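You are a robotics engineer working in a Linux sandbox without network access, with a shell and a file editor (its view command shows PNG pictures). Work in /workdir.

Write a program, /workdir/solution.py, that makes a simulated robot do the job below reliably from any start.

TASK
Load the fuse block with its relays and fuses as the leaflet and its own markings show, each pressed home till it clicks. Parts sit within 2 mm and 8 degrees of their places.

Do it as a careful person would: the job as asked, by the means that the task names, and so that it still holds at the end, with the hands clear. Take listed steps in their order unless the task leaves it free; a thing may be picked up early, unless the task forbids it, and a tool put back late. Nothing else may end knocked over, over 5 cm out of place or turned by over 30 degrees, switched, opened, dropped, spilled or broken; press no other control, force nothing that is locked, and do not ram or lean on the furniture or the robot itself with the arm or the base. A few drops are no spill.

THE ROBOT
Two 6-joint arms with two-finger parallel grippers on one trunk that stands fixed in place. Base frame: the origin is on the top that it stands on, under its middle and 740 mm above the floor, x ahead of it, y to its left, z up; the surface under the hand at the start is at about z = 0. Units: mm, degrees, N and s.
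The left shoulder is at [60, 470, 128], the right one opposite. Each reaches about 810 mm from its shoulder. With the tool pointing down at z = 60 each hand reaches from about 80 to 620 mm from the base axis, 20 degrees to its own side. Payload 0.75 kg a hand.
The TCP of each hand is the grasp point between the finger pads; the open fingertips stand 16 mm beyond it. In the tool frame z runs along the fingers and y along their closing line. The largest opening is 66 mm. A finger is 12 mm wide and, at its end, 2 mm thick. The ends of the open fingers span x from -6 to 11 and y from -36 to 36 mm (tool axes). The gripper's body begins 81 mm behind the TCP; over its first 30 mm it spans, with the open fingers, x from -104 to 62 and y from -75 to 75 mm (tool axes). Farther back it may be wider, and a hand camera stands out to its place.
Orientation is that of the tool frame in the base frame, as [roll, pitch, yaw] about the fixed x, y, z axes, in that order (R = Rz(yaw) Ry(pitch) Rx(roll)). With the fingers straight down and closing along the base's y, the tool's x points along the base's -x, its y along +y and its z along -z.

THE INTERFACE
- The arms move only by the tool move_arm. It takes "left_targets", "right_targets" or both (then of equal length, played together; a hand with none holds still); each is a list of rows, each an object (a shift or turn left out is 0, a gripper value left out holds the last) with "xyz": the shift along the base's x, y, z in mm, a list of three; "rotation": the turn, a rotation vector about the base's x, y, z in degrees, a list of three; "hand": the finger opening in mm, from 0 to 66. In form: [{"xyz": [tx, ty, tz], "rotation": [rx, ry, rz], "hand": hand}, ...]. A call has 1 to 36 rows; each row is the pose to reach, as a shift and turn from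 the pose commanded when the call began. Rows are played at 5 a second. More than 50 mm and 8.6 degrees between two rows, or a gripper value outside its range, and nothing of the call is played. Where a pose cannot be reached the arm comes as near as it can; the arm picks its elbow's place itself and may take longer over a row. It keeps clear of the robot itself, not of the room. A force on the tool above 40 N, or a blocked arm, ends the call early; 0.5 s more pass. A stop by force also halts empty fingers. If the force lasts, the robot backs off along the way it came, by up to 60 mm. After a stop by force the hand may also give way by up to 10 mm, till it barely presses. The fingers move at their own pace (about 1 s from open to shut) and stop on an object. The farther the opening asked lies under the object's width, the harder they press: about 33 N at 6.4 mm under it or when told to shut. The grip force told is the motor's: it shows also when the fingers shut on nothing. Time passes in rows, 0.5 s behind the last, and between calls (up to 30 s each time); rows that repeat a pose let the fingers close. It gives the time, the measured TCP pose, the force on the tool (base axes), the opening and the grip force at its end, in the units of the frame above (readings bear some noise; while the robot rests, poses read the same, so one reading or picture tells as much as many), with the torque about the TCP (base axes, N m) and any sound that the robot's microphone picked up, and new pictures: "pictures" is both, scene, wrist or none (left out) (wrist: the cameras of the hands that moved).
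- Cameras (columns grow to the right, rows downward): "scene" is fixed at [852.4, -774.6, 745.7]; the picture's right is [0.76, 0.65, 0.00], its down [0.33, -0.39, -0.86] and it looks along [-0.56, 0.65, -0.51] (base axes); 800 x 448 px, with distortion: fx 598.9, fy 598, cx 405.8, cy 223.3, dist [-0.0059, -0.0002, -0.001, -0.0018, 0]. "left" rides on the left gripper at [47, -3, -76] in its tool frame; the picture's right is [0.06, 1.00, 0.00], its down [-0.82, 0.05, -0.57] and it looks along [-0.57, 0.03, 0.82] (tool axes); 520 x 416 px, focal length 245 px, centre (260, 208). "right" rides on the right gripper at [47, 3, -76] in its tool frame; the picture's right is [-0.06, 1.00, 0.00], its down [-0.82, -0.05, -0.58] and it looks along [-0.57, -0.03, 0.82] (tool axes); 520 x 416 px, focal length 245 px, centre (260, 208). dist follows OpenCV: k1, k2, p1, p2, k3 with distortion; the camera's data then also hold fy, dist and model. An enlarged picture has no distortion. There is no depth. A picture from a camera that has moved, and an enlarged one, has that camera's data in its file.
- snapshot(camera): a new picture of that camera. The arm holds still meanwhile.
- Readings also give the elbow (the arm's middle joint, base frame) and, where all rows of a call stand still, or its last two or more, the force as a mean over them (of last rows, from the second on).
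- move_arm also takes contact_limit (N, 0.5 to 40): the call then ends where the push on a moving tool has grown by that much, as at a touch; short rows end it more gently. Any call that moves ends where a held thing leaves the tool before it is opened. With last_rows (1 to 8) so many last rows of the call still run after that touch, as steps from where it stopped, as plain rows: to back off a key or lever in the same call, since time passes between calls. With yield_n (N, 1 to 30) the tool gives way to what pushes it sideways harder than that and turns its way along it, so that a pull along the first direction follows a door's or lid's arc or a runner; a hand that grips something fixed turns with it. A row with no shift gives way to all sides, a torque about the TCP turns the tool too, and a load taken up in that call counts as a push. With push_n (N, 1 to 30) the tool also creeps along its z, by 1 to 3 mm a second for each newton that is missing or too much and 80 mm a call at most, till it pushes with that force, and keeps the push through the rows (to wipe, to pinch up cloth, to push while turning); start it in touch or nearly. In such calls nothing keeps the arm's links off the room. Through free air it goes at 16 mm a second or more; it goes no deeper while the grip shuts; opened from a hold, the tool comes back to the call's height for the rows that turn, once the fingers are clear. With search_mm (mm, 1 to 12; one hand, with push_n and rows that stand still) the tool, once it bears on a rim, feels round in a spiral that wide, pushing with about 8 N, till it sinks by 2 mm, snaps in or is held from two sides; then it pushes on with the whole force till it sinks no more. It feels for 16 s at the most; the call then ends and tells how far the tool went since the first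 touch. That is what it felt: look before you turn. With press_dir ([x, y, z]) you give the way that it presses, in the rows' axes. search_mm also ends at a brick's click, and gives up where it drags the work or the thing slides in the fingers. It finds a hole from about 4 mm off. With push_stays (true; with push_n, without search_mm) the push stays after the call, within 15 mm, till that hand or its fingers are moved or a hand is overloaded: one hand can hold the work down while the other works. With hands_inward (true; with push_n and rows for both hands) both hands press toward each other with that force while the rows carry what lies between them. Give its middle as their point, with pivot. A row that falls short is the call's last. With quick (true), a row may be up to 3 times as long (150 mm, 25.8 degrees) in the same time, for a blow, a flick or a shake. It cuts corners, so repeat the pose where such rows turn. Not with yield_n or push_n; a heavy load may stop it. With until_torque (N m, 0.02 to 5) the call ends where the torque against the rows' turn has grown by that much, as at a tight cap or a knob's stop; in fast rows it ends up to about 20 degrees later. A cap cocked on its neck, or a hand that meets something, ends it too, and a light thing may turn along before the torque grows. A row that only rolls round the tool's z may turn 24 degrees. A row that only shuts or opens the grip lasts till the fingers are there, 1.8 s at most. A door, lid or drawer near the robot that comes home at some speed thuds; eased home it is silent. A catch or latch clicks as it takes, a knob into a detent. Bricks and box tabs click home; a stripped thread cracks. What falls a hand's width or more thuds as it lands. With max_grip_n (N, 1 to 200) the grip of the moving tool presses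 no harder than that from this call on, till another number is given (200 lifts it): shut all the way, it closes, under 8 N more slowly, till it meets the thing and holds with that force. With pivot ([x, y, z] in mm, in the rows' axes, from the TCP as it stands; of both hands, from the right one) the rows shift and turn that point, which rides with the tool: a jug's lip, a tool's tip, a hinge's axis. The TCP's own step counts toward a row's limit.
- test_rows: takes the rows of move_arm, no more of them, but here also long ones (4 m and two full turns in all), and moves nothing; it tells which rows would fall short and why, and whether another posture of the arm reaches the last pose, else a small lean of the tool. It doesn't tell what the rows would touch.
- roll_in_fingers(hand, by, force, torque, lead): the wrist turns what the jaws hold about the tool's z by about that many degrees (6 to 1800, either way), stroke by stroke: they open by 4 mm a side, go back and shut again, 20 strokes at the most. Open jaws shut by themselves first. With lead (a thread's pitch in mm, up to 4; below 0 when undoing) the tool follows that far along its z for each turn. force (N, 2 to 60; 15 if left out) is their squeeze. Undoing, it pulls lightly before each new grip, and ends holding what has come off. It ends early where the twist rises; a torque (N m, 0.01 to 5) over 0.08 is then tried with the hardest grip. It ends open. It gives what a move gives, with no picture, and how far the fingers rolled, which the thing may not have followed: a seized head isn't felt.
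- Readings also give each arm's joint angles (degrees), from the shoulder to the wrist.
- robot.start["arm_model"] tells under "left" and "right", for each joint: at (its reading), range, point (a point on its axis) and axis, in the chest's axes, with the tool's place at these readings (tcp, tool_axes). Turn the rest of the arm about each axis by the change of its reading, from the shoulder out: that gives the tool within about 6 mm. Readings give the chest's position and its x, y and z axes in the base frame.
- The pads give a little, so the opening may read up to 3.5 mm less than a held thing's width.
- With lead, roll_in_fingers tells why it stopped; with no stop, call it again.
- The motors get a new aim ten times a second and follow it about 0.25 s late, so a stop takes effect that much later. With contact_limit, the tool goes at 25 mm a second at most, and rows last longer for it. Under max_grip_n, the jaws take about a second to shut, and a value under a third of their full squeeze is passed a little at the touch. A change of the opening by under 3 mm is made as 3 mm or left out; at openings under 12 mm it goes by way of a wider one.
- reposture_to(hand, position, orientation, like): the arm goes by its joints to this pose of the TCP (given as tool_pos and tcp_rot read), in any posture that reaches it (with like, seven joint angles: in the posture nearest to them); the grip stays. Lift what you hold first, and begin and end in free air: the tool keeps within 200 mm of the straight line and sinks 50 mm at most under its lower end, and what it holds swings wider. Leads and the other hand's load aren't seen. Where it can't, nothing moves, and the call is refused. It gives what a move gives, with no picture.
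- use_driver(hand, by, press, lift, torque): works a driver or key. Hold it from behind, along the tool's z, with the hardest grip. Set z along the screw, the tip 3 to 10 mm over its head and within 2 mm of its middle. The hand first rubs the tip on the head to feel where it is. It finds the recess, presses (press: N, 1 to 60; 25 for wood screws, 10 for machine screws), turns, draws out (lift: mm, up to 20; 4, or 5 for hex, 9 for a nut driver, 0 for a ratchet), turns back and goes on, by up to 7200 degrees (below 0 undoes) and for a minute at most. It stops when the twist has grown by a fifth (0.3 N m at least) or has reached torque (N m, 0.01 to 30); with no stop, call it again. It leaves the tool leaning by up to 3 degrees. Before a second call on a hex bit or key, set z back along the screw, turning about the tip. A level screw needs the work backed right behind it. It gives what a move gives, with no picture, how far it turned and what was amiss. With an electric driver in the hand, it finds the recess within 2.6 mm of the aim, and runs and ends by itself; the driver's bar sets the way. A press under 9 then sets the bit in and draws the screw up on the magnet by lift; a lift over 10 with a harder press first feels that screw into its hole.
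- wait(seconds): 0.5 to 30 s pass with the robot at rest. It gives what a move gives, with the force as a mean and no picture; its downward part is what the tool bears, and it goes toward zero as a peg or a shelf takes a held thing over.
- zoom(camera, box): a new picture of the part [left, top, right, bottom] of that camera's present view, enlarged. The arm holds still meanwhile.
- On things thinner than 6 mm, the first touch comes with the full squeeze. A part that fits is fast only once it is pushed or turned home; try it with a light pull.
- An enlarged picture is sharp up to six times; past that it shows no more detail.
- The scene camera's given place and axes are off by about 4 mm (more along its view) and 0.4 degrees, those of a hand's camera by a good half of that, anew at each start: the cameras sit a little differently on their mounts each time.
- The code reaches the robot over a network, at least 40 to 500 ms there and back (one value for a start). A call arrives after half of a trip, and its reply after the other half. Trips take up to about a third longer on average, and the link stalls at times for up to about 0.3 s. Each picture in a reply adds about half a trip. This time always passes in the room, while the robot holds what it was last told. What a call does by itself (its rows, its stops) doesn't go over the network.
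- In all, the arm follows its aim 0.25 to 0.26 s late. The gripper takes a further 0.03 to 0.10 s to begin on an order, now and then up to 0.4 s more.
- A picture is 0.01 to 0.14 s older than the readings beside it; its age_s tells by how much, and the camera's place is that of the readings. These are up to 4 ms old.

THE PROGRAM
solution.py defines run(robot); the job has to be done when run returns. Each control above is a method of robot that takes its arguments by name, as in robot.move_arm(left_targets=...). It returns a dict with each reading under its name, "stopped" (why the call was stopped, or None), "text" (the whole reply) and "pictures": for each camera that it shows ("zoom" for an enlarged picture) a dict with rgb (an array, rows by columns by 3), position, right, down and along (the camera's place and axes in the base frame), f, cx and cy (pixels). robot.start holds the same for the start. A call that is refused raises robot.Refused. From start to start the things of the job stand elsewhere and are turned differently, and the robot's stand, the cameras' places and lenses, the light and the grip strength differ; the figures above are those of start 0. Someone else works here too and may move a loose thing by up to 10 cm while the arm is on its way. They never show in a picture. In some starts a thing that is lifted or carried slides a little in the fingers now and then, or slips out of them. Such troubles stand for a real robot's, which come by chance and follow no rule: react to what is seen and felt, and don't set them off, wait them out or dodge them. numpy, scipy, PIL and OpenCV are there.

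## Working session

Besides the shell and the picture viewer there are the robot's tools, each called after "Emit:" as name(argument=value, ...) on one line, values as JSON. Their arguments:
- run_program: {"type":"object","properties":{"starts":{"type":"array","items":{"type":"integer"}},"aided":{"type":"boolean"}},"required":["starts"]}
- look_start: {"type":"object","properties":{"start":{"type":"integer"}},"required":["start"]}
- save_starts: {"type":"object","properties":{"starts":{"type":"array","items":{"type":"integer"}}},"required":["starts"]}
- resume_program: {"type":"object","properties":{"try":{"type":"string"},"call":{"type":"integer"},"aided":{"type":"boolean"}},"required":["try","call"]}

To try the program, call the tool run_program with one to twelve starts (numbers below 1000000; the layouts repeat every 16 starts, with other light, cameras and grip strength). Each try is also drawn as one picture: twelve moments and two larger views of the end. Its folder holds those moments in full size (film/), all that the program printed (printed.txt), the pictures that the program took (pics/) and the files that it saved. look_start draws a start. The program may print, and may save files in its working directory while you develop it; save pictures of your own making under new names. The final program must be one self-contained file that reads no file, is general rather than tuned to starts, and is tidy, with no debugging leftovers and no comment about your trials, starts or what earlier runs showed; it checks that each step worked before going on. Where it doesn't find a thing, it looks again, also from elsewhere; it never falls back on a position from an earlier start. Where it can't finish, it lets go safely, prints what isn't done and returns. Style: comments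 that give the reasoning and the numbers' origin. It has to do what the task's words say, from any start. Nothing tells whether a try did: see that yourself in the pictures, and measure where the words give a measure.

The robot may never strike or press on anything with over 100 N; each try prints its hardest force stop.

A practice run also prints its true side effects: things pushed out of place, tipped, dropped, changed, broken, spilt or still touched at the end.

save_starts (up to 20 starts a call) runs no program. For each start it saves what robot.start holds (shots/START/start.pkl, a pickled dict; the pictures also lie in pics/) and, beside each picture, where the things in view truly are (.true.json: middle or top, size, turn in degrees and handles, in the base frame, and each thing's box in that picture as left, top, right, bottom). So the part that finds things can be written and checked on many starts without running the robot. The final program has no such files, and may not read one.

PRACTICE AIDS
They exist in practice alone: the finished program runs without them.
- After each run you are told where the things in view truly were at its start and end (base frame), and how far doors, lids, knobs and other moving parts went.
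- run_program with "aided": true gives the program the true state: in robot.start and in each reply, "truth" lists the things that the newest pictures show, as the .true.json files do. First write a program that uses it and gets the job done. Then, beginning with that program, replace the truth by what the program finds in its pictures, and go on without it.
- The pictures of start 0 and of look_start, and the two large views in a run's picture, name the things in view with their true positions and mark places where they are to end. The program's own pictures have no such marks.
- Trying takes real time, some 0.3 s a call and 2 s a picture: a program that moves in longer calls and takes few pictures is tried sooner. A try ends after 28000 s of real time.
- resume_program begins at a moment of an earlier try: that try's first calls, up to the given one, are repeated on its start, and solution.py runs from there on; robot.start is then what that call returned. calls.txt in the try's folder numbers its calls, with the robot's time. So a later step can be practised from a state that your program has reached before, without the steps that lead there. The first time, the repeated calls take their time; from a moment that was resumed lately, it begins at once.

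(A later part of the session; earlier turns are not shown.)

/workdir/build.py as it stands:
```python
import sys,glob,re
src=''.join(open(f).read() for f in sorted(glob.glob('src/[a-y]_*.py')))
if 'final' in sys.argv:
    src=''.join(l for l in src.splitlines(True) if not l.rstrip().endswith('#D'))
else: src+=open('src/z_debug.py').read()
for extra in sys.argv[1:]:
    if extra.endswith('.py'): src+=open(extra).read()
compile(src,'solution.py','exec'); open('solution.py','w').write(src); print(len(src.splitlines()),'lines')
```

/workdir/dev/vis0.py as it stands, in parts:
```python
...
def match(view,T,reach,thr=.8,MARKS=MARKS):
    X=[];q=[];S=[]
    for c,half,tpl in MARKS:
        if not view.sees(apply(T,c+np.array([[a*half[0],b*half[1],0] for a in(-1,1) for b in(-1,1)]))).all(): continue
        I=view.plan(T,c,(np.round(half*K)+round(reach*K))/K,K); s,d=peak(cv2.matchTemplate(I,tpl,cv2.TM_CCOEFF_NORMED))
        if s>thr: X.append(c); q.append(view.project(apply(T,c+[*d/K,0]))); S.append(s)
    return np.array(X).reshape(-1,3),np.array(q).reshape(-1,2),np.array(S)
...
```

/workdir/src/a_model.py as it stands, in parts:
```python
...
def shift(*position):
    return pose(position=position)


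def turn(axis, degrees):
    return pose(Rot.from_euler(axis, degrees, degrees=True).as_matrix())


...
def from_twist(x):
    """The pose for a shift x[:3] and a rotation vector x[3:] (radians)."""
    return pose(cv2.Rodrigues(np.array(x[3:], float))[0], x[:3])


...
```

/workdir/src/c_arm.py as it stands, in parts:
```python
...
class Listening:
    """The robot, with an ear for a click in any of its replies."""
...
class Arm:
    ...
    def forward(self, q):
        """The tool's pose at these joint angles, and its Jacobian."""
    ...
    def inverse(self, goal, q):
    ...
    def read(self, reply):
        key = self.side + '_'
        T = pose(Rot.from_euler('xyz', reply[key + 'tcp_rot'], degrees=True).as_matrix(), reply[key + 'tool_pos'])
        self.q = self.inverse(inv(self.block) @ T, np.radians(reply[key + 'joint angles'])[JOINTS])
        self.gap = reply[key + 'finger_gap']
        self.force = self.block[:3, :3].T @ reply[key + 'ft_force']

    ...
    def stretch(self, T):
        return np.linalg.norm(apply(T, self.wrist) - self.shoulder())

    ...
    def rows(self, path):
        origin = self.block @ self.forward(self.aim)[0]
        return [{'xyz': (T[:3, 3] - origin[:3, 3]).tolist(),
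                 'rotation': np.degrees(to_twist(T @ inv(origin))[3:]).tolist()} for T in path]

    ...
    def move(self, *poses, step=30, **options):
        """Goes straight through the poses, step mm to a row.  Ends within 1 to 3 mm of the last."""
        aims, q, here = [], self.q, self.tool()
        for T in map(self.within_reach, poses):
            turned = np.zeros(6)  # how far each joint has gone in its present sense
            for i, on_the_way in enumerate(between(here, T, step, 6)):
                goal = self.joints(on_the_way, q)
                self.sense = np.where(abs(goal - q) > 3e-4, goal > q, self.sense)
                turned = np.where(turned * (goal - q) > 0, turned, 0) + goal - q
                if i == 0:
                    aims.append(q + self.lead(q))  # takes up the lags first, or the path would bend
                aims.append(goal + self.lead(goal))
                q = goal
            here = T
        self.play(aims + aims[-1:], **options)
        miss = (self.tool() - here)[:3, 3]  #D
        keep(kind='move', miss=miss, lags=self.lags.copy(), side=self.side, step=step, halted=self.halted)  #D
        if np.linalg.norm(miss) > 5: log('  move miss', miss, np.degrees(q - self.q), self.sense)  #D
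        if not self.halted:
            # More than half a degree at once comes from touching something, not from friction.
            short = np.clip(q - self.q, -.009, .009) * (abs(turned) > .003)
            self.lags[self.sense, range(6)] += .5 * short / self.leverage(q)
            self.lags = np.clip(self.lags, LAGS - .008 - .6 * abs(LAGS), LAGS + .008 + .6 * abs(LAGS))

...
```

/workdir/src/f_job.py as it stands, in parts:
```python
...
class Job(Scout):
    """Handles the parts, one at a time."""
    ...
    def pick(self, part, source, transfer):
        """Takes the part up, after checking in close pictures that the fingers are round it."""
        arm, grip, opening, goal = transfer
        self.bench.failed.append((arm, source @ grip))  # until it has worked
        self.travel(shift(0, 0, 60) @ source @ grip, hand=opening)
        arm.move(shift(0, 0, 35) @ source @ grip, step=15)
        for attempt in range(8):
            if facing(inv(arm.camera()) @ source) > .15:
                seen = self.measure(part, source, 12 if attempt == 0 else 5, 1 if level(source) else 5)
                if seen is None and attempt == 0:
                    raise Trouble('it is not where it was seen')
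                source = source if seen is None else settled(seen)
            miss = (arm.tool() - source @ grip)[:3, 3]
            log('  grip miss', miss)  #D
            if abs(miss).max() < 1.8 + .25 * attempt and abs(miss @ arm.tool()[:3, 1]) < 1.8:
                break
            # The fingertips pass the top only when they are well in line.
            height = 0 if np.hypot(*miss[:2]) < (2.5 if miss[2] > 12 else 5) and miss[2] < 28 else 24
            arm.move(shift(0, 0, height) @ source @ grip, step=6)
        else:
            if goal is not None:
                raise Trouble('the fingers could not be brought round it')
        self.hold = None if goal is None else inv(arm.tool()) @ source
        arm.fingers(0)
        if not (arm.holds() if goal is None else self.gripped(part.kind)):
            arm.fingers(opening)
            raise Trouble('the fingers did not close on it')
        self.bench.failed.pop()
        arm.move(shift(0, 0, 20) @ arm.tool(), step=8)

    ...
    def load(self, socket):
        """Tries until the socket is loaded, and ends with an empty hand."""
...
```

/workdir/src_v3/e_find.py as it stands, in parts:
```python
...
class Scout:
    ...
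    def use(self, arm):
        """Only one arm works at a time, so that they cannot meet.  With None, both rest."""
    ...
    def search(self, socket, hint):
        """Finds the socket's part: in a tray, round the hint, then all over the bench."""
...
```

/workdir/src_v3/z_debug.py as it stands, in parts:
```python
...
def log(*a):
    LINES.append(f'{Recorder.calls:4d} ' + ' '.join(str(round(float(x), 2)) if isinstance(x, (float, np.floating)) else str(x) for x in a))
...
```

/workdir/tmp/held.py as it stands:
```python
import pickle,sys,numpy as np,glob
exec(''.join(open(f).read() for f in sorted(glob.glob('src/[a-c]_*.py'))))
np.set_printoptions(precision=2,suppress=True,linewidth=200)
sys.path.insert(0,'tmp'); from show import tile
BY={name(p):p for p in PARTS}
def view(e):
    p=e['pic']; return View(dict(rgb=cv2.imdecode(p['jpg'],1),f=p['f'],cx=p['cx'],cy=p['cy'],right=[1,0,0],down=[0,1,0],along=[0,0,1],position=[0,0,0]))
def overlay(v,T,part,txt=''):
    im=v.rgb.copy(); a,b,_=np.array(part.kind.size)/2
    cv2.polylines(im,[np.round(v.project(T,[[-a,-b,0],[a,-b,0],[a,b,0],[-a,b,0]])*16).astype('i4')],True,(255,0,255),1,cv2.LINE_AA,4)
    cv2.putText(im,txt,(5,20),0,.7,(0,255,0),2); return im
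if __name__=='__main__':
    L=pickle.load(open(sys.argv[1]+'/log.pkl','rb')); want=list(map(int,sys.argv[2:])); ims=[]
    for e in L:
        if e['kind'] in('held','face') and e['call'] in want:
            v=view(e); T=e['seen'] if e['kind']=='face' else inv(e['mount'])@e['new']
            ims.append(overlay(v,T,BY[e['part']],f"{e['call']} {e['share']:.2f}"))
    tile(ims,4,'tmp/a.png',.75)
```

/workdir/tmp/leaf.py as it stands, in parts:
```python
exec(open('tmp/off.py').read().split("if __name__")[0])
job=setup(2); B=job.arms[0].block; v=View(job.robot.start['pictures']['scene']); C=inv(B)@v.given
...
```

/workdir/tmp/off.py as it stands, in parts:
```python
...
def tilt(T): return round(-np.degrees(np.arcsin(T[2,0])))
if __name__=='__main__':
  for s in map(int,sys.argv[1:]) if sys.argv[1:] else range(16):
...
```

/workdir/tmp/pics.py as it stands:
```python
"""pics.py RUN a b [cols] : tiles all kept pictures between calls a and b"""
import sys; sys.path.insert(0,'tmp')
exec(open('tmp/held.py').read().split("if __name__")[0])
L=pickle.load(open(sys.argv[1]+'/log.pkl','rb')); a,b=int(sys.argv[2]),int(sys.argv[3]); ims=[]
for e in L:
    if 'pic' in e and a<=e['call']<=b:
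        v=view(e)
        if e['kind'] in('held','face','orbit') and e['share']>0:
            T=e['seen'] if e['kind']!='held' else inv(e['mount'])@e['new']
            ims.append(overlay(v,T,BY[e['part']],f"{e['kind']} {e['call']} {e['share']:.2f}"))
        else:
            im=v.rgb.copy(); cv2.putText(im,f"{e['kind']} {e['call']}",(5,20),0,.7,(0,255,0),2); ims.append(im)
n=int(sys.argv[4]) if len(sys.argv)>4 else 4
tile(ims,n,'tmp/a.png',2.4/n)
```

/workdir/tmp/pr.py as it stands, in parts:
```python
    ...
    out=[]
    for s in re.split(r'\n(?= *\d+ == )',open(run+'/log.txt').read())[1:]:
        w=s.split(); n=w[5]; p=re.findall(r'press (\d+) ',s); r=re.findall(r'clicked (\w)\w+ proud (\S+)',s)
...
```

```bash
cd /workdir && cat > tmp/rec.py <<'EOF'
"""compact recovery log: rec.py RUN [a b]"""
import sys,re
a,b=(int(sys.argv[2]),int(sys.argv[3])) if len(sys.argv)>3 else (0,1e9)
last=None;n=0
for l in open(sys.argv[1]+'/log.txt'):
    c=int(l[:5]) if l[:5].strip().isdigit() else None
    if c is None or not a<=c<=b: continue
    t=re.sub(r'\s+',' ',l[5:].strip()); t=re.sub(r'(\d\.\d\d)\d+',r'\1',t).replace('array','').replace('[ ','[')
    if t.startswith(('stock','deck','press','confirm','hover','held','part','grip miss','move miss')) and 'SLID' not in t and '-v' not in sys.argv: continue
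    if t.startswith('deck'): continue
    key=None
    if t.startswith('test'): key='test '+('body' if "body" in t else 'other')
    m=re.match(r'read at (\[.*?\]) ([\d.]+)',t)
    if m and float(m.group(2))<.5: key='read none '+m.group(1)
    if t.startswith('!') and 'body' in t: key='! body'
    if key:
        if key==last: n+=1; continue
        if last: print('    ',last,'x',n)
        last,n=key,1; continue
    if last: print('    ',last,'x',n); last=None
    print(c,t[:150])
EOF
python tmp/rec.py runs/022_start0 430 1100
```

```text
     test body x 1
     test other x 2
432 == green micro relay FOG right lean 32.0 goal [-360. -152. 7.75 -1.57 0. 0. ]
     ! body x 10
456 TROUBLE the fingers could not be brought round it
458 SEARCH green micro relay FOG [-480.56 -45.78 109.58]
464 spots [(0.20, ([-481.98, -45.78, 10. ])), (0.16, ([-480.56, -45.78, 10. ]))]
     read none [-481.98 -45.78 10. ] x 2
476 read at [-481.98 -45.78 10. ] 0.98 [-462.89 -38.6 7.17] [-78.94 51.57 -51.91]
476 OUTCOME green micro relay FOG False
481 == blue maxi fuse 60 left lean 0.0 goal [50. -49. 69.3 0. 0. 0. ]
499 DROPPED blue maxi fuse 60 [336.95 -15.64 4.72] {'yaw': 69.0, 'tilt': 90, 'foot_top_z': [0.0, 9.0]}
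499 TROUBLE it slipped out of the fingers
501 SEARCH blue maxi fuse 60 [276.61 73.95 105.36]
510 spots [(0.33, ([338.04, -17.48, 10. ])), (0.33, ([143.75, -56.05, 10. ])), (0.32, ([140.89, 51.09, 10. ])), (0.31, ([143.75, 49.66, 10. ])), (0.29, ([
515 read at [338.04 -17.48 10. ] 0.95 [328.94 -37.51 4.85] [89.13 -14.01 -15.3 ]
     test other x 1
517 == blue maxi fuse 60 left lean 42.0 goal [277.33 75.67 36.1 0. 0. 3.14]
521 ! ['left hand out of reach, approached as far as the arm can: row 2 (row 2: joint 5 at its end (1 is at the shoulder); short by 9.0 mm and 1.0 degrees
538 ! ['left hand out of reach, approached as far as the arm can: row 6 (row 6: joint 5 at its end (1 is at the shoulder); short by 14.0 mm and 1.0 degree
544 pocket 0.0 [0. 0.]
553 ! ['the left tool went since the first touch: [-0.9, 0.5, -1.3]'] [-10.03 -8.02 6.9 ] 27.6
554 stood [-0.23 -1.29 -18. ]
     test other x 1
558 == blue maxi fuse 60 left lean 2.0 goal [50. -49. 69.3 0. 0. 0. ]
579 held 0.94 [-0.69 -1.15 -9.06] [-0.4 -9.24 -0.09] SLID
586 ! stopped in row 1 (left hand): it sank and bears again, or is held from two sides [reset] ['the left tool went since the first touch: [0.0, -0.2, -9.
591 result blue maxi fuse 60 clicked True proud -0.18
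591 OUTCOME blue maxi fuse 60 True
593 == pink cartridge fuse 30 left lean 16.0 goal [-104. -49. 61.3 0. 0. 0. ]
612 DROPPED pink cartridge fuse 30 [346.21 -103.7 13.44] {'yaw': -176.0, 'tilt': 180, 'foot_top_z': [0.0, 27.0]}
612 TROUBLE it slipped out of the fingers
614 SEARCH pink cartridge fuse 30 [227.69 -48.39 104.07]
623 spots [(0.30, ([349.12, -108.39, 10. ])), (0.15, ([220.55, 24.46, 30. ]))]
     read none [349.12 -108.39 10. ] x 5
     read none [220.55 24.46 30. ] x 6
     read none [227.69 -48.39 30.5 ] x 6
729 spots [(0.62, ([347.14, -110. , 10. ])), (0.43, ([347.14, -110. , 10. ])), (0.29, ([180. , 38.57, 10. ]))]
     read none [180. 38.57 10. ] x 6
749 TROUBLE it was not found
751 SEARCH pink cartridge fuse 30 [227.69 -48.39 104.07]
765 spots [(0.35, ([347.69, -109.82, 10. ]))]
     read none [347.69 -109.82 10. ] x 5
     read none [227.69 -48.39 30.5 ] x 6
854 spots [(0.59, ([347.14, -111.43, 10. ])), (0.37, ([348.57, -110. , 10. ])), (0.21, ([180. , 37.14, 10. ]))]
     read none [180. 37.14 10. ] x 6
874 TROUBLE it was not found
876 OUTCOME pink cartridge fuse 30 False
881 == blue cartridge fuse 20 left lean 6.0 goal [-56. -49. 61.3 0. 0. 0. ]
899 DROPPED blue cartridge fuse 20 [201.25 -292.86 6.44] {'yaw': -136.0, 'tilt': 90, 'foot_top_z': [0.0, 14.0]}
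899 TROUBLE it slipped out of the fingers
901 SEARCH blue cartridge fuse 20 [225.42 -84.56 104.24]
910 spots [(0.47, ([205.42, -294.56, 10. ])), (0.32, ([145.42, -55.99, 10. ])), (0.32, ([142.56, -54.56, 10. ])), (0.30, ([148.28, -55.99, 10. ])), (0.29,
912 read at [205.42 -294.56 10. ] 0.96 [211.38 -307.27 4.65] [105.13 -36.6 104.96]
     test other x 1
914 == blue cartridge fuse 20 left lean 44.0 goal [223.67 -85.67 37.1 0. 0. 0. ]
930 pocket 0.91 [-3.79 -0.82]
937 ! ['the left tool went since the first touch: [0.2, 3.6, -2.4]'] [3.36 2.07 14. ] 10.8
938 stood [2.63 -0.09 -9.53]
942 == blue cartridge fuse 20 left lean 6.0 goal [-56. -49. 61.3 0. 0. 0. ]
968 held 0.94 [0.47 0.02 0.13] [-0.07 4.75 -0.01] SLID
972 ! stopped in row 1 (left hand): it sank and bears again, or is held from two sides [reset] ['the left tool went since the first touch: [-0.3, -0.3, -5
977 result blue cartridge fuse 20 clicked True proud -0.12
977 OUTCOME blue cartridge fuse 20 True
979 == red cartridge fuse 50 left lean 0.0 goal [-32. -49. 61.3 0. 0. 0. ]
997 DROPPED red cartridge fuse 50 [164.97 -61.25 9.1 ] {'yaw': 29.0, 'tilt': 105, 'foot_top_z': [0.0, 21.0]}
997 TROUBLE it slipped out of the fingers
999 SEARCH red cartridge fuse 50 [276.51 -8.78 104.15]
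1008 spots [(0.25, ([170.79, -64.49, 10. ])), (0.20, ([166.51, -63.06, 10. ])), (0.15, ([163.65, -63.06, 10. ]))]
     read none [170.79 -64.49 10. ] x 2
1016 read at [170.79 -64.49 10. ] 0.92 [177.4 -58.08 5.76] [-89.77 58.47 -33.19]
1018 == red cartridge fuse 50 left lean 10.33 goal [180. -151.5 6. -1.57 0. 0. ]
1034 == red cartridge fuse 50 left lean 44.0 goal [277.67 -5. 37.1 0. 0. 0. ]
1048 ! ['left hand out of reach, approached as far as the arm can: row 2 (row 2: joint 5 at its end (1 is at the shoulder); short by 11.0 mm and 2.0 degree
1051 pocket 0.94 [-1.83 -1.2 ]
1058 ! ['the left tool went since the first touch: [-0.9, 1.5, -0.4]'] [-5.55 2.28 6.2 ] 12.7
1059 stood [0.12 1.01 -7.72]
1063 == red cartridge fuse 50 left lean 0.0 goal [-32. -49. 61.3 0. 0. 0. ]
1092 ! stopped in row 1 (left hand): it sank and bears again, or is held from two sides [reset] ['the left tool went since the first touch: [0.0, -0.6, -5.
1097 result red cartridge fuse 50 clicked True proud 0.16
1097 OUTCOME red cartridge fuse 50 True
```

```bash
cd /workdir && python tmp/rec.py runs/022_start2 0 700 | cut -c1-140
```

```text
46 == red maxi fuse 50 right lean 0.0 goal [50. -1. 69.3 0. 0. 0. ]
64 DROPPED red maxi fuse 50 [256.2 -68.8 22.9] {'yaw': 67.0, 'tilt': 90, 'foot_top_z': [18.0, 27.0]}
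64 TROUBLE it slipped out of the fingers
66 SEARCH red maxi fuse 50 [222.98 39.19 102.21]
75 spots []
     read none [222.98 39.19 30.5 ] x 6
     ! body x 4
142 anchor refused it found no way there; nothing moved
     ! body x 1
144 anchor refused it found no way there; nothing moved
151 spots [(0.41, ([247.14, -88.57, 30. ])), (0.28, ([278.57, -65.71, 30. ])), (0.18, ([251.43, -62.86, 30. ]))]
     read none [247.14 -88.57 30. ] x 4
     test body x 1
167 == red maxi fuse 50 right lean 20.0 goal None
178 TROUBLE the fingers did not close on it
180 SEARCH red maxi fuse 50 [240.96 -91.18 39.78]
190 spots [(0.46, ([253.82, -65.46, 30. ])), (0.44, ([256.68, -66.89, 30. ]))]
195 read at [253.82 -65.46 30. ] 0.96 [255.23 -50.95 20.65] [22.28 113.24 115.66]
197 == red maxi fuse 50 right lean 46.0 goal [223.67 41.67 36.1 0. 0. 3.14]
     ! body x 5
220 TROUBLE the fingers could not be brought round it
222 SEARCH red maxi fuse 50 [265.52 -48.19 43.77]
237 spots [(0.22, ([254.09, -62.47, 30. ]))]
242 read at [254.09 -62.47 30. ] 0.96 [254.9 -50.98 21.43] [22.83 113.26 115.61]
244 == red maxi fuse 50 right lean 46.0 goal [223.67 41.67 36.1 0. 0. 3.14]
253 ! stopped in row 4 (right hand): the held thing left the tool [reset] [] [0.09 -0.8 -3.5 ] 0.0
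254 TROUBLE it slipped out of the fingers
256 SEARCH red maxi fuse 50 [264.62 -46.59 45.83]
271 spots [(0.20, ([250.33, -63.73, 30. ]))]
276 read at [250.33 -63.73 30. ] 0.94 [255.8 -55.17 20.36] [31.1 107.97 110.57]
     test body x 1
     test other x 1
279 == red maxi fuse 50 right lean 0.0 goal [180. -175.5 4.5 1.57 0. 0. ]
291 ! stopped in row 1 (right hand): the force on the tool passed its limit at 48 N (the readings are from after the stop) [reset] [] [1.21 
293 TROUBLE the fingers did not close on it
295 SEARCH red maxi fuse 50 [249.52 -62.25 41.17]
     ! body x 1
309 spots [(0.47, ([243.8 , -63.68, 30. ]))]
314 read at [243.8 -63.68 30. ] 0.96 [243.15 -48.81 21.63] [7.78 121.94 124.88]
316 == red maxi fuse 50 right lean 48.0 goal [223.67 41.67 36.1 0. 0. 3.14]
322 ! stopped in row 7 (right hand): the force on the tool passed its limit at 43 N (the readings are from after the stop) [reset] [] [1.58 
327 ! stopped in row 6 (right hand): the force on the tool passed its limit at 41 N (the readings are from after the stop) [reset] [] [0.66 
332 ! stopped in row 7 (right hand): the force on the tool passed its limit at 45 N (the readings are from after the stop) [reset] [] [2.38 
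337 ! stopped in row 7 (right hand): the force on the tool passed its limit at 40 N (the readings are from after the stop) [reset] [] [1.78 
338 TROUBLE the fingers could not be brought round it
340 SEARCH red maxi fuse 50 [249.74 -54.49 40.98]
     ! body x 1
356 spots [(0.34, ([242.6 , -63.06, 30. ]))]
361 read at [242.6 -63.06 30. ] 0.97 [243.08 -49.12 21.73] [7.28 121.97 124.65]
361 OUTCOME red maxi fuse 50 False
363 == orange maxi fuse 40 right lean 0.0 goal [98. -1. 69.3 0. 0. 0. ]
381 DROPPED orange maxi fuse 40 [167.27 18.3 6.9 ] {'yaw': 0.0, 'tilt': 100, 'foot_top_z': [0.0, 15.0]}
381 TROUBLE it slipped out of the fingers
383 SEARCH orange maxi fuse 40 [221.69 80.6 103.97]
392 spots [(0.24, ([188.83, 26.32, 10. ])), (0.24, ([203.11, 32.03, 30. ])), (0.23, ([165.97, 24.89, 10. ])), (0.20, ([183.11, 26.32, 10. ])
     read none [188.83 26.32 10. ] x 1
398 read at [188.83 26.32 10. ] 0.79 [180.98 18.97 4.99] [76.54 76.44 63.91]
400 read at [188.83 26.32 10. ] 0.88 [182.12 13.46 6.29] [76.75 76.76 63.78]
402 == orange maxi fuse 40 right lean 4.33 goal [180. -175.5 4.5 1.57 0. 0. ]
405 TROUBLE it is not where it was seen
407 SEARCH orange maxi fuse 40 [171.92 12.79 56. ]
417 spots [(0.39, ([174.78, 17.07, 10. ])), (0.35, ([181.92, 21.36, 10. ])), (0.10, ([-166.65, 18.5 , 10. ]))]
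     read none [174.78 17.07 10. ] x 1
423 read at [174.78 17.07 10. ] 0.66 [179.77 17.49 3.01] [74.78 77.68 62.52]
425 read at [174.78 17.07 10. ] 0.88 [180.49 13.35 5.87] [77.4 76.25 63.86]
427 == orange maxi fuse 40 right lean 12.4 goal [180. -175.5 4.5 1.57 0. 0. ]
     test other x 1
448 == orange maxi fuse 40 right lean 48.0 goal [223.67 41.67 36.1 0. 0. 3.14]
465 pocket 0.89 [7.63 4.36]
467 held 0.89 [-3.15 0.32 -1.67] [-0.39 1.15 -0.48] SLID
472 ! stopped in row 1 (right hand): it sank and bears again, or is held from two sides [reset] ['the right tool went since the first touch:
473 stood [1.63 -0.7 -14.66]
     test other x 1
477 == orange maxi fuse 40 right lean 0.0 goal [98. -1. 69.3 0. 0. 0. ]
504 ! stopped in row 1 (right hand): it sank and bears again, or is held from two sides [reset] ['the right tool went since the first touch:
509 result orange maxi fuse 40 clicked True proud -0.57
509 OUTCOME orange maxi fuse 40 True
511 == yellow maxi fuse 20 right lean 0.0 goal [98. -49. 69.3 0. 0. 0. ]
528 DROPPED yellow maxi fuse 20 [207.35 -20.31 22.55] {'yaw': 151.0, 'tilt': 90, 'foot_top_z': [18.0, 27.0]}
528 TROUBLE it slipped out of the fingers
530 SEARCH yellow maxi fuse 20 [277.76 40.48 103.54]
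539 spots [(0.22, ([217.76, -10.94, 30. ])), (0.21, ([199.19, -15.23, 10. ])), (0.14, ([196.33, -19.52, 10. ]))]
     read none [217.76 -10.94 30. ] x 5
554 read at [217.76 -10.94 30. ] 0.72 [226.23 -25.2 46.94] [2.55 -9.89 82.36]
560 read at [199.19 -15.23 10. ] 0.92 [183.88 -12.18 21.34] [53.56 -89.76 -90.87]
562 == yellow maxi fuse 20 right lean 0.0 goal [180. -175.5 4.5 1.57 0. 0. ]
571 ! stopped in row 6 (right hand): the force on the tool passed its limit at 46 N (the readings are from after the stop) [reset] [] [-0.31
576 TROUBLE the fingers could not be brought round it
578 SEARCH yellow maxi fuse 20 [189.16 -14.6 47. ]
588 spots [(0.26, ([197.73, -17.46, 10. ])), (0.19, ([204.88, -16.03, 30. ])), (0.19, ([193.45, -17.46, 10. ]))]
592 read at [197.73 -17.46 10. ] 0.92 [183.71 -11.91 21.15] [53.62 -89.86 -90.81]
594 == yellow maxi fuse 20 right lean 8.0 goal [180. -175.5 4.5 1.57 0. 0. ]
607 TROUBLE the fingers could not be brought round it
609 SEARCH yellow maxi fuse 20 [185.74 -13.55 71.48]
619 spots [(0.32, ([197.17, -17.84, 10. ])), (0.13, ([204.31, -14.98, 30. ])), (0.13, ([191.45, -16.41, 10. ]))]
623 read at [197.17 -17.84 10. ] 0.91 [183.9 -11.88 20.86] [53.58 -89.82 -90.91]
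625 == yellow maxi fuse 20 right lean 8.0 goal [180. -175.5 4.5 1.57 0. 0. ]
638 TROUBLE the fingers could not be brought round it
640 SEARCH yellow maxi fuse 20 [187.77 -17.72 72.87]
650 spots [(0.23, ([196.34, -17.72, 10. ])), (0.17, ([204.92, -14.86, 30. ])), (0.16, ([192.06, -16.29, 10. ]))]
654 read at [196.34 -17.72 10. ] 0.92 [183.66 -11.42 21.56] [53.67 -89.93 -90.72]
656 == yellow maxi fuse 20 right lean 16.0 goal [180. -175.5 4.5 1.57 0. 0. ]
669 TROUBLE the fingers could not be brought round it
671 SEARCH yellow maxi fuse 20 [184.47 -9.15 71.93]
681 spots [(0.26, ([198.76, -19.15, 10. ])), (0.13, ([204.47, -13.44, 30. ])), (0.13, ([193.05, -14.86, 10. ]))]
685 read at [198.76 -19.15 10. ] 0.92 [183.66 -11.29 21.42] [53.76 -89.78 -90.77]
687 == yellow maxi fuse 20 right lean 16.0 goal [180. -175.5 4.5 1.57 0. 0. ]
700 TROUBLE the fingers could not be brought round it
```

```bash
cd /workdir && python tmp/pics.py runs/022_start2 70 135 5
```

```text
(no output)
```

View /workdir/tmp/a.png

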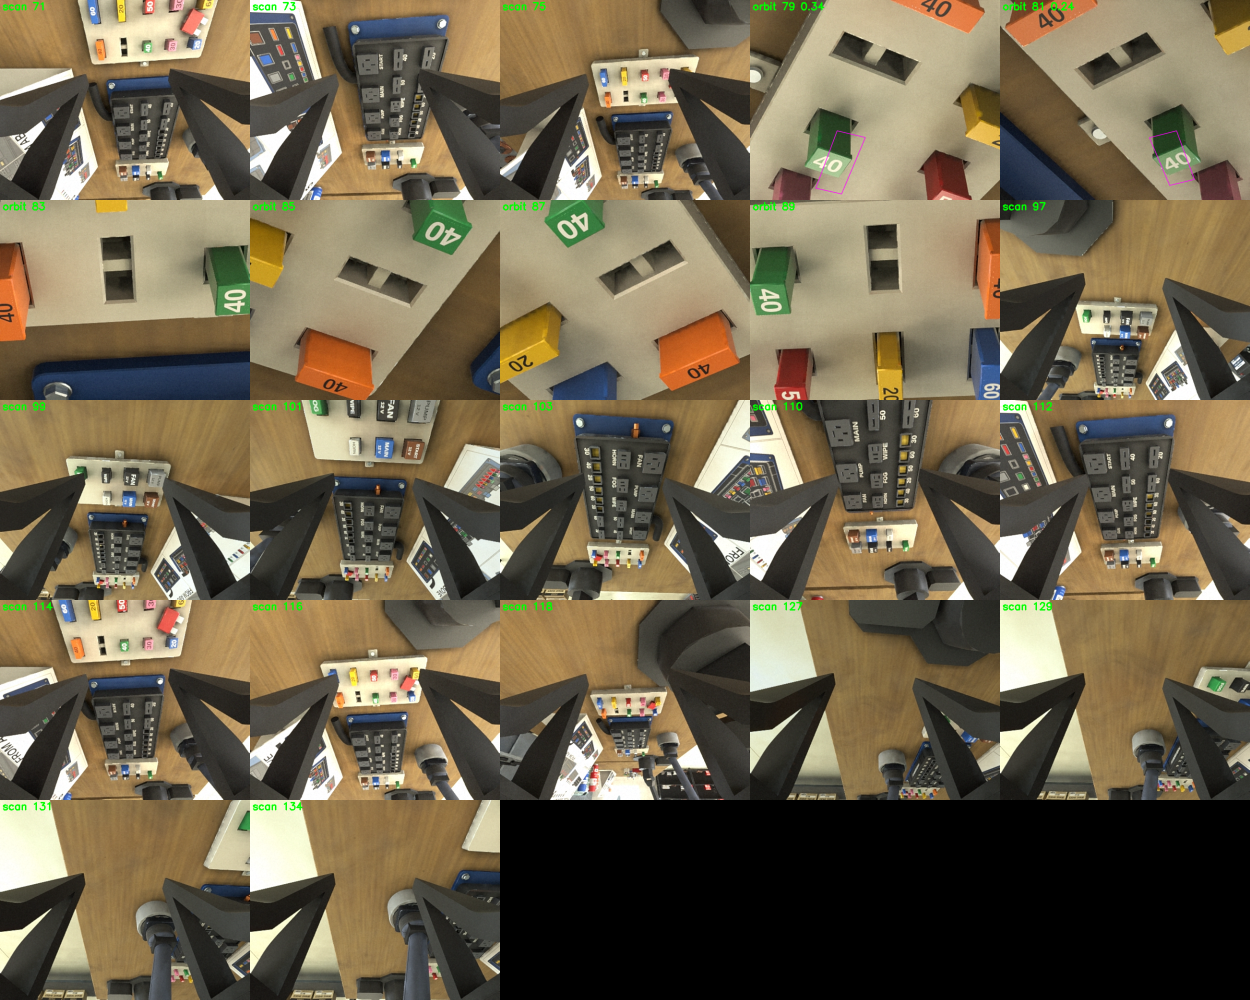

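```bash
cd /workdir && python tmp/rec.py runs/022_start2 562 607 -v | cut -c1-120 | grep -v "spots\|SEARCH"; python tmp/rec.py runs/022_start2 700 1510 | cut -c1-120 | grep -v "spots\|SEARCH\|read none\|test " | head -70
```

```text
562 == yellow maxi fuse 20 right lean 0.0 goal [180. -175.5 4.5 1.57 0. 0. ]
567 grip miss [0.09 0.71 35.52]
568 grip miss [-0.14 0.17 23.84]
569 move miss [-10.21 4.75 10.11] [0.07 1.17 1.17 -0.07 0.42 0.68] [0 1 1 1 0 0]
569 grip miss [-10.21 4.75 10.11]
570 grip miss [-0.1 0.05 22.91]
571 ! stopped in row 6 (right hand): the force on the tool passed its limit at 46 N (the readings are from after the sto
572 move miss [0.61 0.4 9.43] [0. 1.69 0.5 0.22 -1.83 -0.85] [1 1 1 0 0 1]
572 grip miss [0.61 0.4 9.43]
573 move miss [-0.65 1.36 9.02] [0.13 1.74 0.34 0.15 -1.1 -0.62] [1 1 1 1 0 0]
573 grip miss [-0.65 1.36 9.02]
574 move miss [-1.19 1.39 9.58] [-0.01 1.9 0.3 0.31 -0.93 -0.87] [1 1 1 1 0 0]
574 grip miss [-1.19 1.39 9.58]
575 move miss [-2.02 1.96 10.18] [0.12 2.02 0.31 0.16 -0.72 -0.16] [1 1 1 1 0 0]
575 grip miss [-2.02 1.96 10.18]
576 move miss [-3.88 2.7 11.5 ] [0.32 2.3 0.31 -0.21 -0.27 0.26] [1 1 1 1 0 0]
576 TROUBLE the fingers could not be brought round it
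579 move miss [-5.37 3.24 13.98] [0.07 1.53 1.44 0.13 -0.65 -0.53] [1 0 0 0 1 1]
580 move miss [-6.29 4.47 12.78] [1.2 0.28 2.28 -1.26 -0.85 1.25] [0 0 0 0 1 0]
583 move miss [-6.4 4.84 13.51] [1. 0.39 2.26 -0.83 -0.56 0.74] [1 1 0 0 1 1]
585 move miss [-5.74 4.66 9.76] [0.58 0.23 1.59 -0.29 0.02 0.21] [1 1 0 0 1 1]
587 move miss [-6.09 6.54 13.05] [1.37 -0.35 2.68 -0.87 -0.6 1.23] [0 0 1 0 1 0]
589 move miss [-4. 5.16 11.77] [1.38 0.04 2.15 -0.88 -0.08 0.78] [0 1 0 0 1 1]
591 move miss [-6.92 3.57 11.86] [0.21 -1.94 4.77 -0.65 -5.21 0.34] [1 1 1 0 0 0]
592 read at [197.73 -17.46 10. ] 0.92 [183.71 -11.91 21.15] [53.62 -89.86 -90.81]
594 == yellow maxi fuse 20 right lean 8.0 goal [180. -175.5 4.5 1.57 0. 0. ]
595 move miss [-6.55 3.13 8.35] [0.17 -2.88 4.85 -0.6 -4.33 -0.17] [1 0 0 0 1 1]
598 move miss [-6.71 1.7 14.24] [-0.32 1.71 1.45 0.06 -0.52 -0.53] [1 1 1 1 0 0]
599 move miss [-6.48 2.44 12.51] [-0.14 1.78 1.07 0.04 -0.37 -0.28] [0 1 1 1 0 0]
599 grip miss [-6.48 2.44 47.51]
600 move miss [-6.47 2.13 12.67] [-0.18 1.73 1.16 0.02 -0.71 -0.36] [0 1 1 1 0 0]
600 grip miss [-6.47 2.13 36.67]
601 move miss [-5.68 1.62 11.7 ] [-0.16 1.74 0.92 -0.05 -0.55 0.08] [0 1 1 1 0 0]
601 grip miss [-5.68 1.62 35.7 ]
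602 move miss [-4.73 4.31 11.64] [-0.05 1.77 0.89 0.69 -0.42 -0.86] [0 1 1 0 0 1]
602 grip miss [-4.73 4.31 35.64]
603 move miss [-5.67 2.64 11.77] [-0.03 1.74 0.95 0.06 -0.49 -0.05] [0 1 1 1 0 0]
603 grip miss [-5.67 2.64 35.77]
604 move miss [-5.88 2.66 11.59] [0.02 1.76 0.9 -0.03 -0.34 0.14] [0 1 1 1 0 0]
604 grip miss [-5.88 2.66 35.59]
605 move miss [-5.87 2.77 11.48] [0.01 1.7 0.93 -0. -0.37 -0.78] [0 1 1 1 0 1]
605 grip miss [-5.87 2.77 35.48]
606 move miss [-5.86 2.87 11.77] [-0. 1.81 0.88 0.05 -0.3 -0.22] [0 1 1 1 0 0]
606 grip miss [-5.86 2.87 35.77]
607 move miss [-5.29 2.45 11.3 ] [0.03 1.77 0.81 -0.03 -0.36 0.15] [0 1 1 1 0 0]
607 TROUBLE the fingers could not be brought round it
700 TROUBLE the fingers could not be brought round it
716 read at [198.47 -19.28 10. ] 0.91 [183.63 -11.47 21.43] [53.87 -89.61 -90.87]
716 OUTCOME yellow maxi fuse 20 False
718 == pink cartridge fuse 30 right lean 0.0 goal [-104. -49. 61.3 0. 0. 0. ]
724 TROUBLE it is not where it was seen
737 ! ['right hand out of reach, approached as far as the arm can: row 4 (row 4: joint 5 at its end (1 is at the shoulde
     ! body x 1
748 read at [224.01 -41.03 30. ] 0.9 [224.4 -44.87 36.65] [27.62 -0.46 0.59]
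750 == pink cartridge fuse 30 right lean 27.63 goal [-104. -49. 61.3 0. 0. 0. ]
755 TROUBLE it is not where it was seen
     ! body x 1
778 read at [224.27 -40.2 30. ] 0.91 [224.76 -44.68 37.05] [27.62 -0.47 0.68]
780 == pink cartridge fuse 30 right lean 28.49 goal [-104. -49. 61.3 0. 0. 0. ]
785 TROUBLE it is not where it was seen
     ! body x 1
808 read at [224.75 -40.37 30. ] 0.9 [224.53 -45.2 36.83] [27.62 -0.39 0.41]
810 == pink cartridge fuse 30 right lean 28.8 goal [-104. -49. 61.3 0. 0. 0. ]
815 TROUBLE it is not where it was seen
     ! body x 1
840 read at [224.66 -40.44 30. ] 0.88 [224.57 -48.88 37.71] [-25.87 86.1 21.11]
841 == pink cartridge fuse 30 right lean 20.0 goal None
850 TROUBLE the fingers did not close on it
     ! body x 1
873 read at [223.72 -40.8 30. ] 0.91 [224.94 -44.95 36.56] [27.58 -0.4 0.86]
875 == pink cartridge fuse 30 right lean 31.26 goal [-104. -49. 61.3 0. 0. 0. ]
887 ! stopped in row 4 (right hand): the force on the tool passed its limit at 44 N (the readings are from after the sto
896 TROUBLE the fingers could not be brought round it
     ! body x 1
917 read at [230.48 -54.1 30. ] 0.91 [218.48 -41.55 37.71] [21.14 0.09 0.39]
917 OUTCOME pink cartridge fuse 30 False
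919 == red cartridge fuse 50 right lean 0.0 goal [-32. -49. 61.3 0. 0. 0. ]
937 DROPPED red cartridge fuse 50 [232.01 33.39 24.55] {'yaw': 1.0, 'tilt': 90, 'foot_top_z': [18.0, 32.0]}
937 TROUBLE it slipped out of the fingers
958 read at [259.55 24.83 30. ] 0.97 [241.33 18.81 26.19] [98.33 -44.79 99.36]
960 == red cartridge fuse 50 right lean 4.0 goal [166.5 -165. 7. 0. -1.57 0. ]
981 == red cartridge fuse 50 right lean 42.0 goal [278.67 1.67 37.1 0. 0. 0. ]
     ! body x 1
989 anchor refused it found no way there; nothing moved
     ! body x 1
990 anchor refused it found no way there; nothing moved
     ! body x 1
991 anchor refused it found no way there; nothing moved
     ! body x 1
992 anchor refused it found no way there; nothing moved
     ! body x 2
996 anchor refused it found no way there; nothing moved
996 TROUBLE the fingers could not be brought round it
1010 read at [184.54 -162.2 10. ] 0.95 [169.57 -157.05 6.76] [0.07 -89.37 -1.28]
1016 == red cartridge fuse 50 right lean 8.0 goal [166.5 -165. 7. 0. -1.57 0. ]
1034 TROUBLE the fingers could not be brought round it
1051 read at [185.52 -162.45 10. ] 0.94 [169.64 -157.19 6.74] [0.1 -89.38 -1.24]
1057 == red cartridge fuse 50 right lean 16.0 goal [166.5 -165. 7. 0. -1.57 0. ]
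1067 TROUBLE the fingers could not be brought round it
1084 read at [187.62 -162.64 10. ] 0.95 [169.58 -157.09 6.95] [0.13 -89.43 -1.29]
1090 == red cartridge fuse 50 right lean 0.0 goal [166.5 -165. 7. 0. -1.57 0. ]
1114 == red cartridge fuse 50 right lean 0.0 goal [166.5 -165. 7. 0. -1.57 0. ]
1135 == red cartridge fuse 50 right lean 0.0 goal [166.5 -165. 7. 0. -1.57 0. ]
1149 OUTCOME red cartridge fuse 50 False
1151 == pink cartridge fuse 30 right lean 0.0 goal [16. -49. 61.3 0. 0. 0. ]
1155 TROUBLE it is not where it was seen
1183 read at [267.03 -49.37 30. ] 0.9 [253.37 -28.15 24.59] [-74.89 -58.63 58.25]
1191 == pink cartridge fuse 30 right lean 0.0 goal [106.5 -165. 6. -1.21 -1.21 1.21]
1207 DROPPED pink cartridge fuse 30 [227.14 -37.55 23.55] {'yaw': -89.0, 'tilt': 20, 'foot_top_z': [10.0, 39.0]}
1207 DROPPED pink cartridge fuse 30 [348.55 -5.05 5.55] {'yaw': 18.0, 'tilt': 90, 'foot_top_z': [0.0, 12.0]}
1207 TROUBLE it slipped out of the fingers
1249 == pink cartridge fuse 30 right lean 12.0 goal None
     ! body x 9
1274 TROUBLE the fingers did not close on it
1307 == pink cartridge fuse 30 right lean 18.0 goal None
1313 TROUBLE the fingers did not close on it
```

```bash
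cd /workdir && cat > tmp/x_body.py <<'EOF'


def run(robot):
    job = Job(Listening(robot)); rng = np.random.default_rng(0); out = []
    for arm in (*job.arms, None): job.use(arm)
    arm = job.arms[1]; job.use(arm)
    def posture(T):
        for roll in (0, -2, 2):
            q = arm.inverse(T, np.r_[arm.zero[:5], roll])
            if abs(arm.forward(q)[0] - T).max() < .01 and (abs(q[:, None] - arm.limits) > .1).all():
                return q if q[4] > .3 and abs(q[3]) < 1.6 else None
    while len(out) < 900:
        if rng.random() < .7:
            r, a = rng.uniform(90, 330), rng.uniform(-.4, 1.9); p = np.array([60 + r * np.cos(a), -470 + r * np.sin(a)])
        else: p = rng.uniform([-20, -250], [220, 120])
        a = rng.uniform(0, 7); le = np.radians(rng.uniform(0, 55)) * (rng.random() < .75)
        T = shift(*p, rng.choice([20, 30, 45, 70, 105, 130])) @ from_twist([0, 0, 0, le * np.cos(a), le * np.sin(a), 0]) @ turn('z', rng.uniform(0, 360)) @ turn('x', 180)
        q = posture(T)
        if q is None or arm.stretch(T) > 592: continue
        high = q.copy(); high[1:5] = arm.rest[1:5]
        qs = [*np.linspace(arm.q, high, 5)[1:], *np.linspace(high, q, 5)[1:]]
        try: text = robot.test_rows(right_targets=arm.rows([arm.forward(x)[0] for x in qs]))['text']
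        except robot.Refused as e: text = 'REFUSED ' + str(e)
        out.append((T, q, text))
    pickle.dump(out, open('body.pkl', 'wb'))
EOF
python build.py tmp/x_body.py
```

```text
1520 lines
```

Emit:
run_program(starts=[0], aided=true)

```text
start 0: the program ran to its end; ended at 297 s after 907 calls; force stops 0; side effects: none; picture: runs/023_start0/film.png
truly, at the start (base frame, mm): black cube relay middle [127.0, -294.0, 22.0], turned 89.0 degrees; grey cube relay middle [77.0, -292.0, 22.0], turned 89.0 degrees; blue cube relay middle [128.0, -240.0, 22.0], turned 89.0 degrees; brown cube relay middle [78.0, -238.0, 22.0], turned 89.0 degrees; white micro relay middle [178.0, -241.0, 22.0], turned 89.0 degrees; green micro relay middle [227.0, -296.0, 22.0], turned 89.0 degrees; black micro relay middle [177.0, -295.0, 22.0], turned 89.0 degrees; red maxi fuse middle [124.0, 207.0, 20.0], turned 89.0 degrees; orange maxi fuse middle [84.0, 208.0, 20.0], turned 89.0 degrees; yellow maxi fuse middle [125.0, 261.0, 20.0], turned 89.0 degrees; blue maxi fuse middle [85.0, 262.0, 20.0], turned 89.0 degrees; pink cartridge fuse middle [204.0, 205.0, 24.0], turned 89.0 degrees; green cartridge fuse middle [164.0, 206.0, 24.0], turned 89.0 degrees; blue cartridge fuse middle [244.0, 204.0, 24.0], turned 89.0 degrees; red cartridge fuse middle [165.0, 260.0, 24.0], turned 89.0 degrees; yellow cartridge fuse middle [245.0, 258.0, 24.0], turned 89.0 degrees
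truly, at the end (base frame, mm): black cube relay middle [127.0, -294.0, 22.0], turned 89.0 degrees; grey cube relay middle [77.0, -292.0, 22.0], turned 89.0 degrees; blue cube relay middle [128.0, -240.0, 22.0], turned 89.0 degrees; brown cube relay middle [78.0, -238.0, 22.0], turned 89.0 degrees; white micro relay middle [178.0, -241.0, 22.0], turned 89.0 degrees; green micro relay middle [227.0, -296.0, 22.0], turned 89.0 degrees; black micro relay middle [177.0, -295.0, 22.0], turned 89.0 degrees; red maxi fuse middle [124.0, 207.0, 20.0], turned 89.0 degrees; orange maxi fuse middle [84.0, 208.0, 20.0], turned 89.0 degrees; yellow maxi fuse middle [125.0, 261.0, 20.0], turned 89.0 degrees; blue maxi fuse middle [85.0, 262.0, 20.0], turned 89.0 degrees; pink cartridge fuse middle [204.0, 205.0, 24.0], turned 89.0 degrees; green cartridge fuse middle [164.0, 206.0, 24.0], turned 89.0 degrees; blue cartridge fuse middle [244.0, 204.0, 24.0], turned 89.0 degrees; red cartridge fuse middle [165.0, 260.0, 24.0], turned 89.0 degrees; yellow cartridge fuse middle [245.0, 258.0, 24.0], turned 89.0 degrees
```

```bash
cd /workdir && cat > tmp/body.py <<'EOF'
exec(open('tmp/off.py').read().split("if __name__")[0])
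import re,collections
from scipy.optimize import minimize
D=pickle.load(open('runs/023_start0/body.pkl','rb'))
print(collections.Counter(re.sub(r'[\d.]+','N',re.sub(r'row [\d, ]+\(','(',t))[:110] for _,_,t in D).most_common(8))
bad=np.array([bool(re.search(r'row [\d, ]*8 \(',t)) and 'body' in t for _,_,t in D]); T=np.array([d[0] for d in D]); Q=np.array([d[1] for d in D])
print(bad.mean())
foot=np.hypot(T[:,0,3]-60,T[:,1,3]+470); trunk=np.hypot(T[:,0,3],T[:,1,3])
for lo in range(90,330,20): m=(foot>=lo)&(foot<lo+20); print(lo,m.sum(),bad[m].mean().round(2),end=' | ')
print()
for lo in range(0,200,25): m=(trunk>=lo)&(trunk<lo+25); print(lo,m.sum(),bad[m].mean().round(2),end=' | ')
print()
def pts(P): return np.einsum('nij,pj->npi',T[:,:3,:3],P)+T[:,None,:3,3]
def clear(x):
    # spheres on the hand against an upright cylinder under the shoulder
    P=np.array([[0,0,0],[x[0],0,x[1]],[x[2],0,x[3]],[0,x[4],-95],[0,-x[4],-95]]); W=pts(P)
    r=np.hypot(W[...,0]-60,W[...,1]+470)
    return (r-np.array([x[5],x[6],x[7],x[8],x[8]])+x[9]*np.maximum(W[...,2]-x[10],0)).min(1)
m=trunk>200
def loss(x): 
    c=clear(x)[m]; return np.logaddexp(0,np.where(bad[m],c,-c)/4).sum()
best=min((minimize(loss,np.array([-80,-95,50,-90,55,110,110,110,110,.5,h]),method='Powell') for h in (0,60,120,180)),key=lambda r:r.fun)
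print(best.x,best.fun); c=clear(best.x); print('false ok',np.sort(c[m&bad])[-12:],'false bad',np.sort(c[m&~bad])[:12])
for i in np.where(~m&bad&(c>0))[0]: print(T[i,:3,3],T[i,:3,2])
EOF
python tmp/body.py
```

```text
[('every row is in reach', 600), ("right hand would fall short: (row N: the arm would meet the robot's body; short by N mm and N degrees; no clea", 165), ('right hand would fall short: (row N: joint N at its end (N is at the shoulder); short by N mm and N degrees; a', 99), ('right hand would fall short: (row N: joint N at its end (N is at the shoulder); short by N mm and N degrees; n', 34), ("right hand would fall short: (row N: the arm would meet the robot's body; short by N mm and N degrees; another", 2)]
0.18555555555555556
90 55 0.75 | 110 57 0.63 | 130 56 0.54 | 150 35 0.11 | 170 51 0.14 | 190 60 0.03 | 210 65 0.02 | 230 65 0.0 | 250 73 0.0 | 270 81 0.0 | 290 64 0.02 | 310 58 0.0 | 
0 9 0.78 | 25 12 0.58 | 50 17 0.59 | 75 33 0.39 | 100 22 0.27 | 125 14 0.14 | 150 35 0.03 | 175 44 0.0 | 
[  45.98  -58.18   37.46  -90.     77.03  134.94  116.59 -348.06  135.78    0.88   76.9 ] 151.4936066916854
false ok [ 4.93  5.79  7.6   7.79  9.62 11.76 12.28 13.44 19.44 19.58 19.81 24.63] false bad [-91.43 -37.   -36.68 -36.38 -36.29 -33.12 -27.28 -12.88 -12.82 -11.93  -9.84  -8.31]
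[ 34.52 -19.42  30.  ] [-0. -0. -1.]
[79.52 21.76 45.  ] [ 0.75  0.2  -0.63]
[  -5.73 -109.11  130.  ] [-0. -0. -1.]
[ 27.83 -60.5   30.  ] [-0.  0. -1.]
[  5.79 -82.73  70.  ] [-0.08 -0.21 -0.98]
[  -0.13 -119.48   30.  ] [ 0.19 -0.35 -0.92]
[43.53 57.36 70.  ] [-0. -0. -1.]
[ 55.84 -62.02  20.  ] [ 0.54 -0.34 -0.77]
[ 1.53 87.64 70.  ] [ 0.14  0.12 -0.98]
[  42.24 -167.84   70.  ] [ 0.41 -0.48 -0.78]
[75.32 70.23 20.  ] [ 0.17  0.09 -0.98]
[ -1.1   11.68 105.  ] [ 0.  0. -1.]
[51.1  18.38 70.  ] [ 0.  0. -1.]
[74.36 91.84 45.  ] [ 0.55  0.03 -0.84]
[ 27.46 -28.51  70.  ] [ 0.02  0.49 -0.87]
[  0.58 108.57  30.  ] [ 0.  0. -1.]
[  6.13 -41.32  70.  ] [-0.  0. -1.]
[ 20.28  96.26 130.  ] [ 0.45  0.38 -0.81]
[  9.52 -64.81  70.  ] [ 0.05 -0.41 -0.91]
[ 77.91 101.69  30.  ] [ 0.55  0.06 -0.83]
[ 68.7  118.83 130.  ] [ 0.27  0.58 -0.77]
[39.03 -0.56 45.  ] [-0.25  0.65 -0.71]
[40.81 41.92 20.  ] [-0.03 -0.06 -1.  ]
[  8.49  -1.48 105.  ] [-0.5   0.46 -0.73]
[  4.8    6.12 105.  ] [ 0.43  0.09 -0.9 ]
[  4.05 -83.81 105.  ] [-0.68 -0.45 -0.58]
[ 73.32 -53.95 105.  ] [ 0.58 -0.07 -0.81]
[ 60.63 -32.18  30.  ] [-0. -0. -1.]
[ -4.54 -29.03  70.  ] [-0.01  0.09 -1.  ]
[  2.51  33.26 130.  ] [-0.24  0.18 -0.95]
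[23.41 72.4  45.  ] [ 0.  0. -1.]
[48.6  57.32 45.  ] [ 0.59  0.23 -0.78]
[ -4.89  -9.23 105.  ] [ 0.06  0.15 -0.99]
[ -0.57 -30.21  70.  ] [ 0.01 -0.05 -1.  ]
[ 79.79 -14.42 105.  ] [ 0.39  0.02 -0.92]
[61.65 16.16 45.  ] [-0.    0.01 -1.  ]
[51.01 66.89 70.  ] [-0. -0. -1.]
[19.77 92.2  20.  ] [-0.  0. -1.]
[14.23 -6.07 20.  ] [-0.26  0.17 -0.95]
[ 50.48 -63.41  30.  ] [-0.53  0.52 -0.67]
[-7.5  61.08 70.  ] [-0.2   0.27 -0.94]
[-2.67 20.93 30.  ] [-0.1  -0.02 -1.  ]
[56.7 30.7 70. ] [ 0.45  0.48 -0.75]
[14.36 10.52 30.  ] [ 0.58 -0.23 -0.78]
[ 32.54 117.95  30.  ] [-0.02  0.5  -0.87]
[ 5.02 74.33 45.  ] [-0.44  0.64 -0.63]
```

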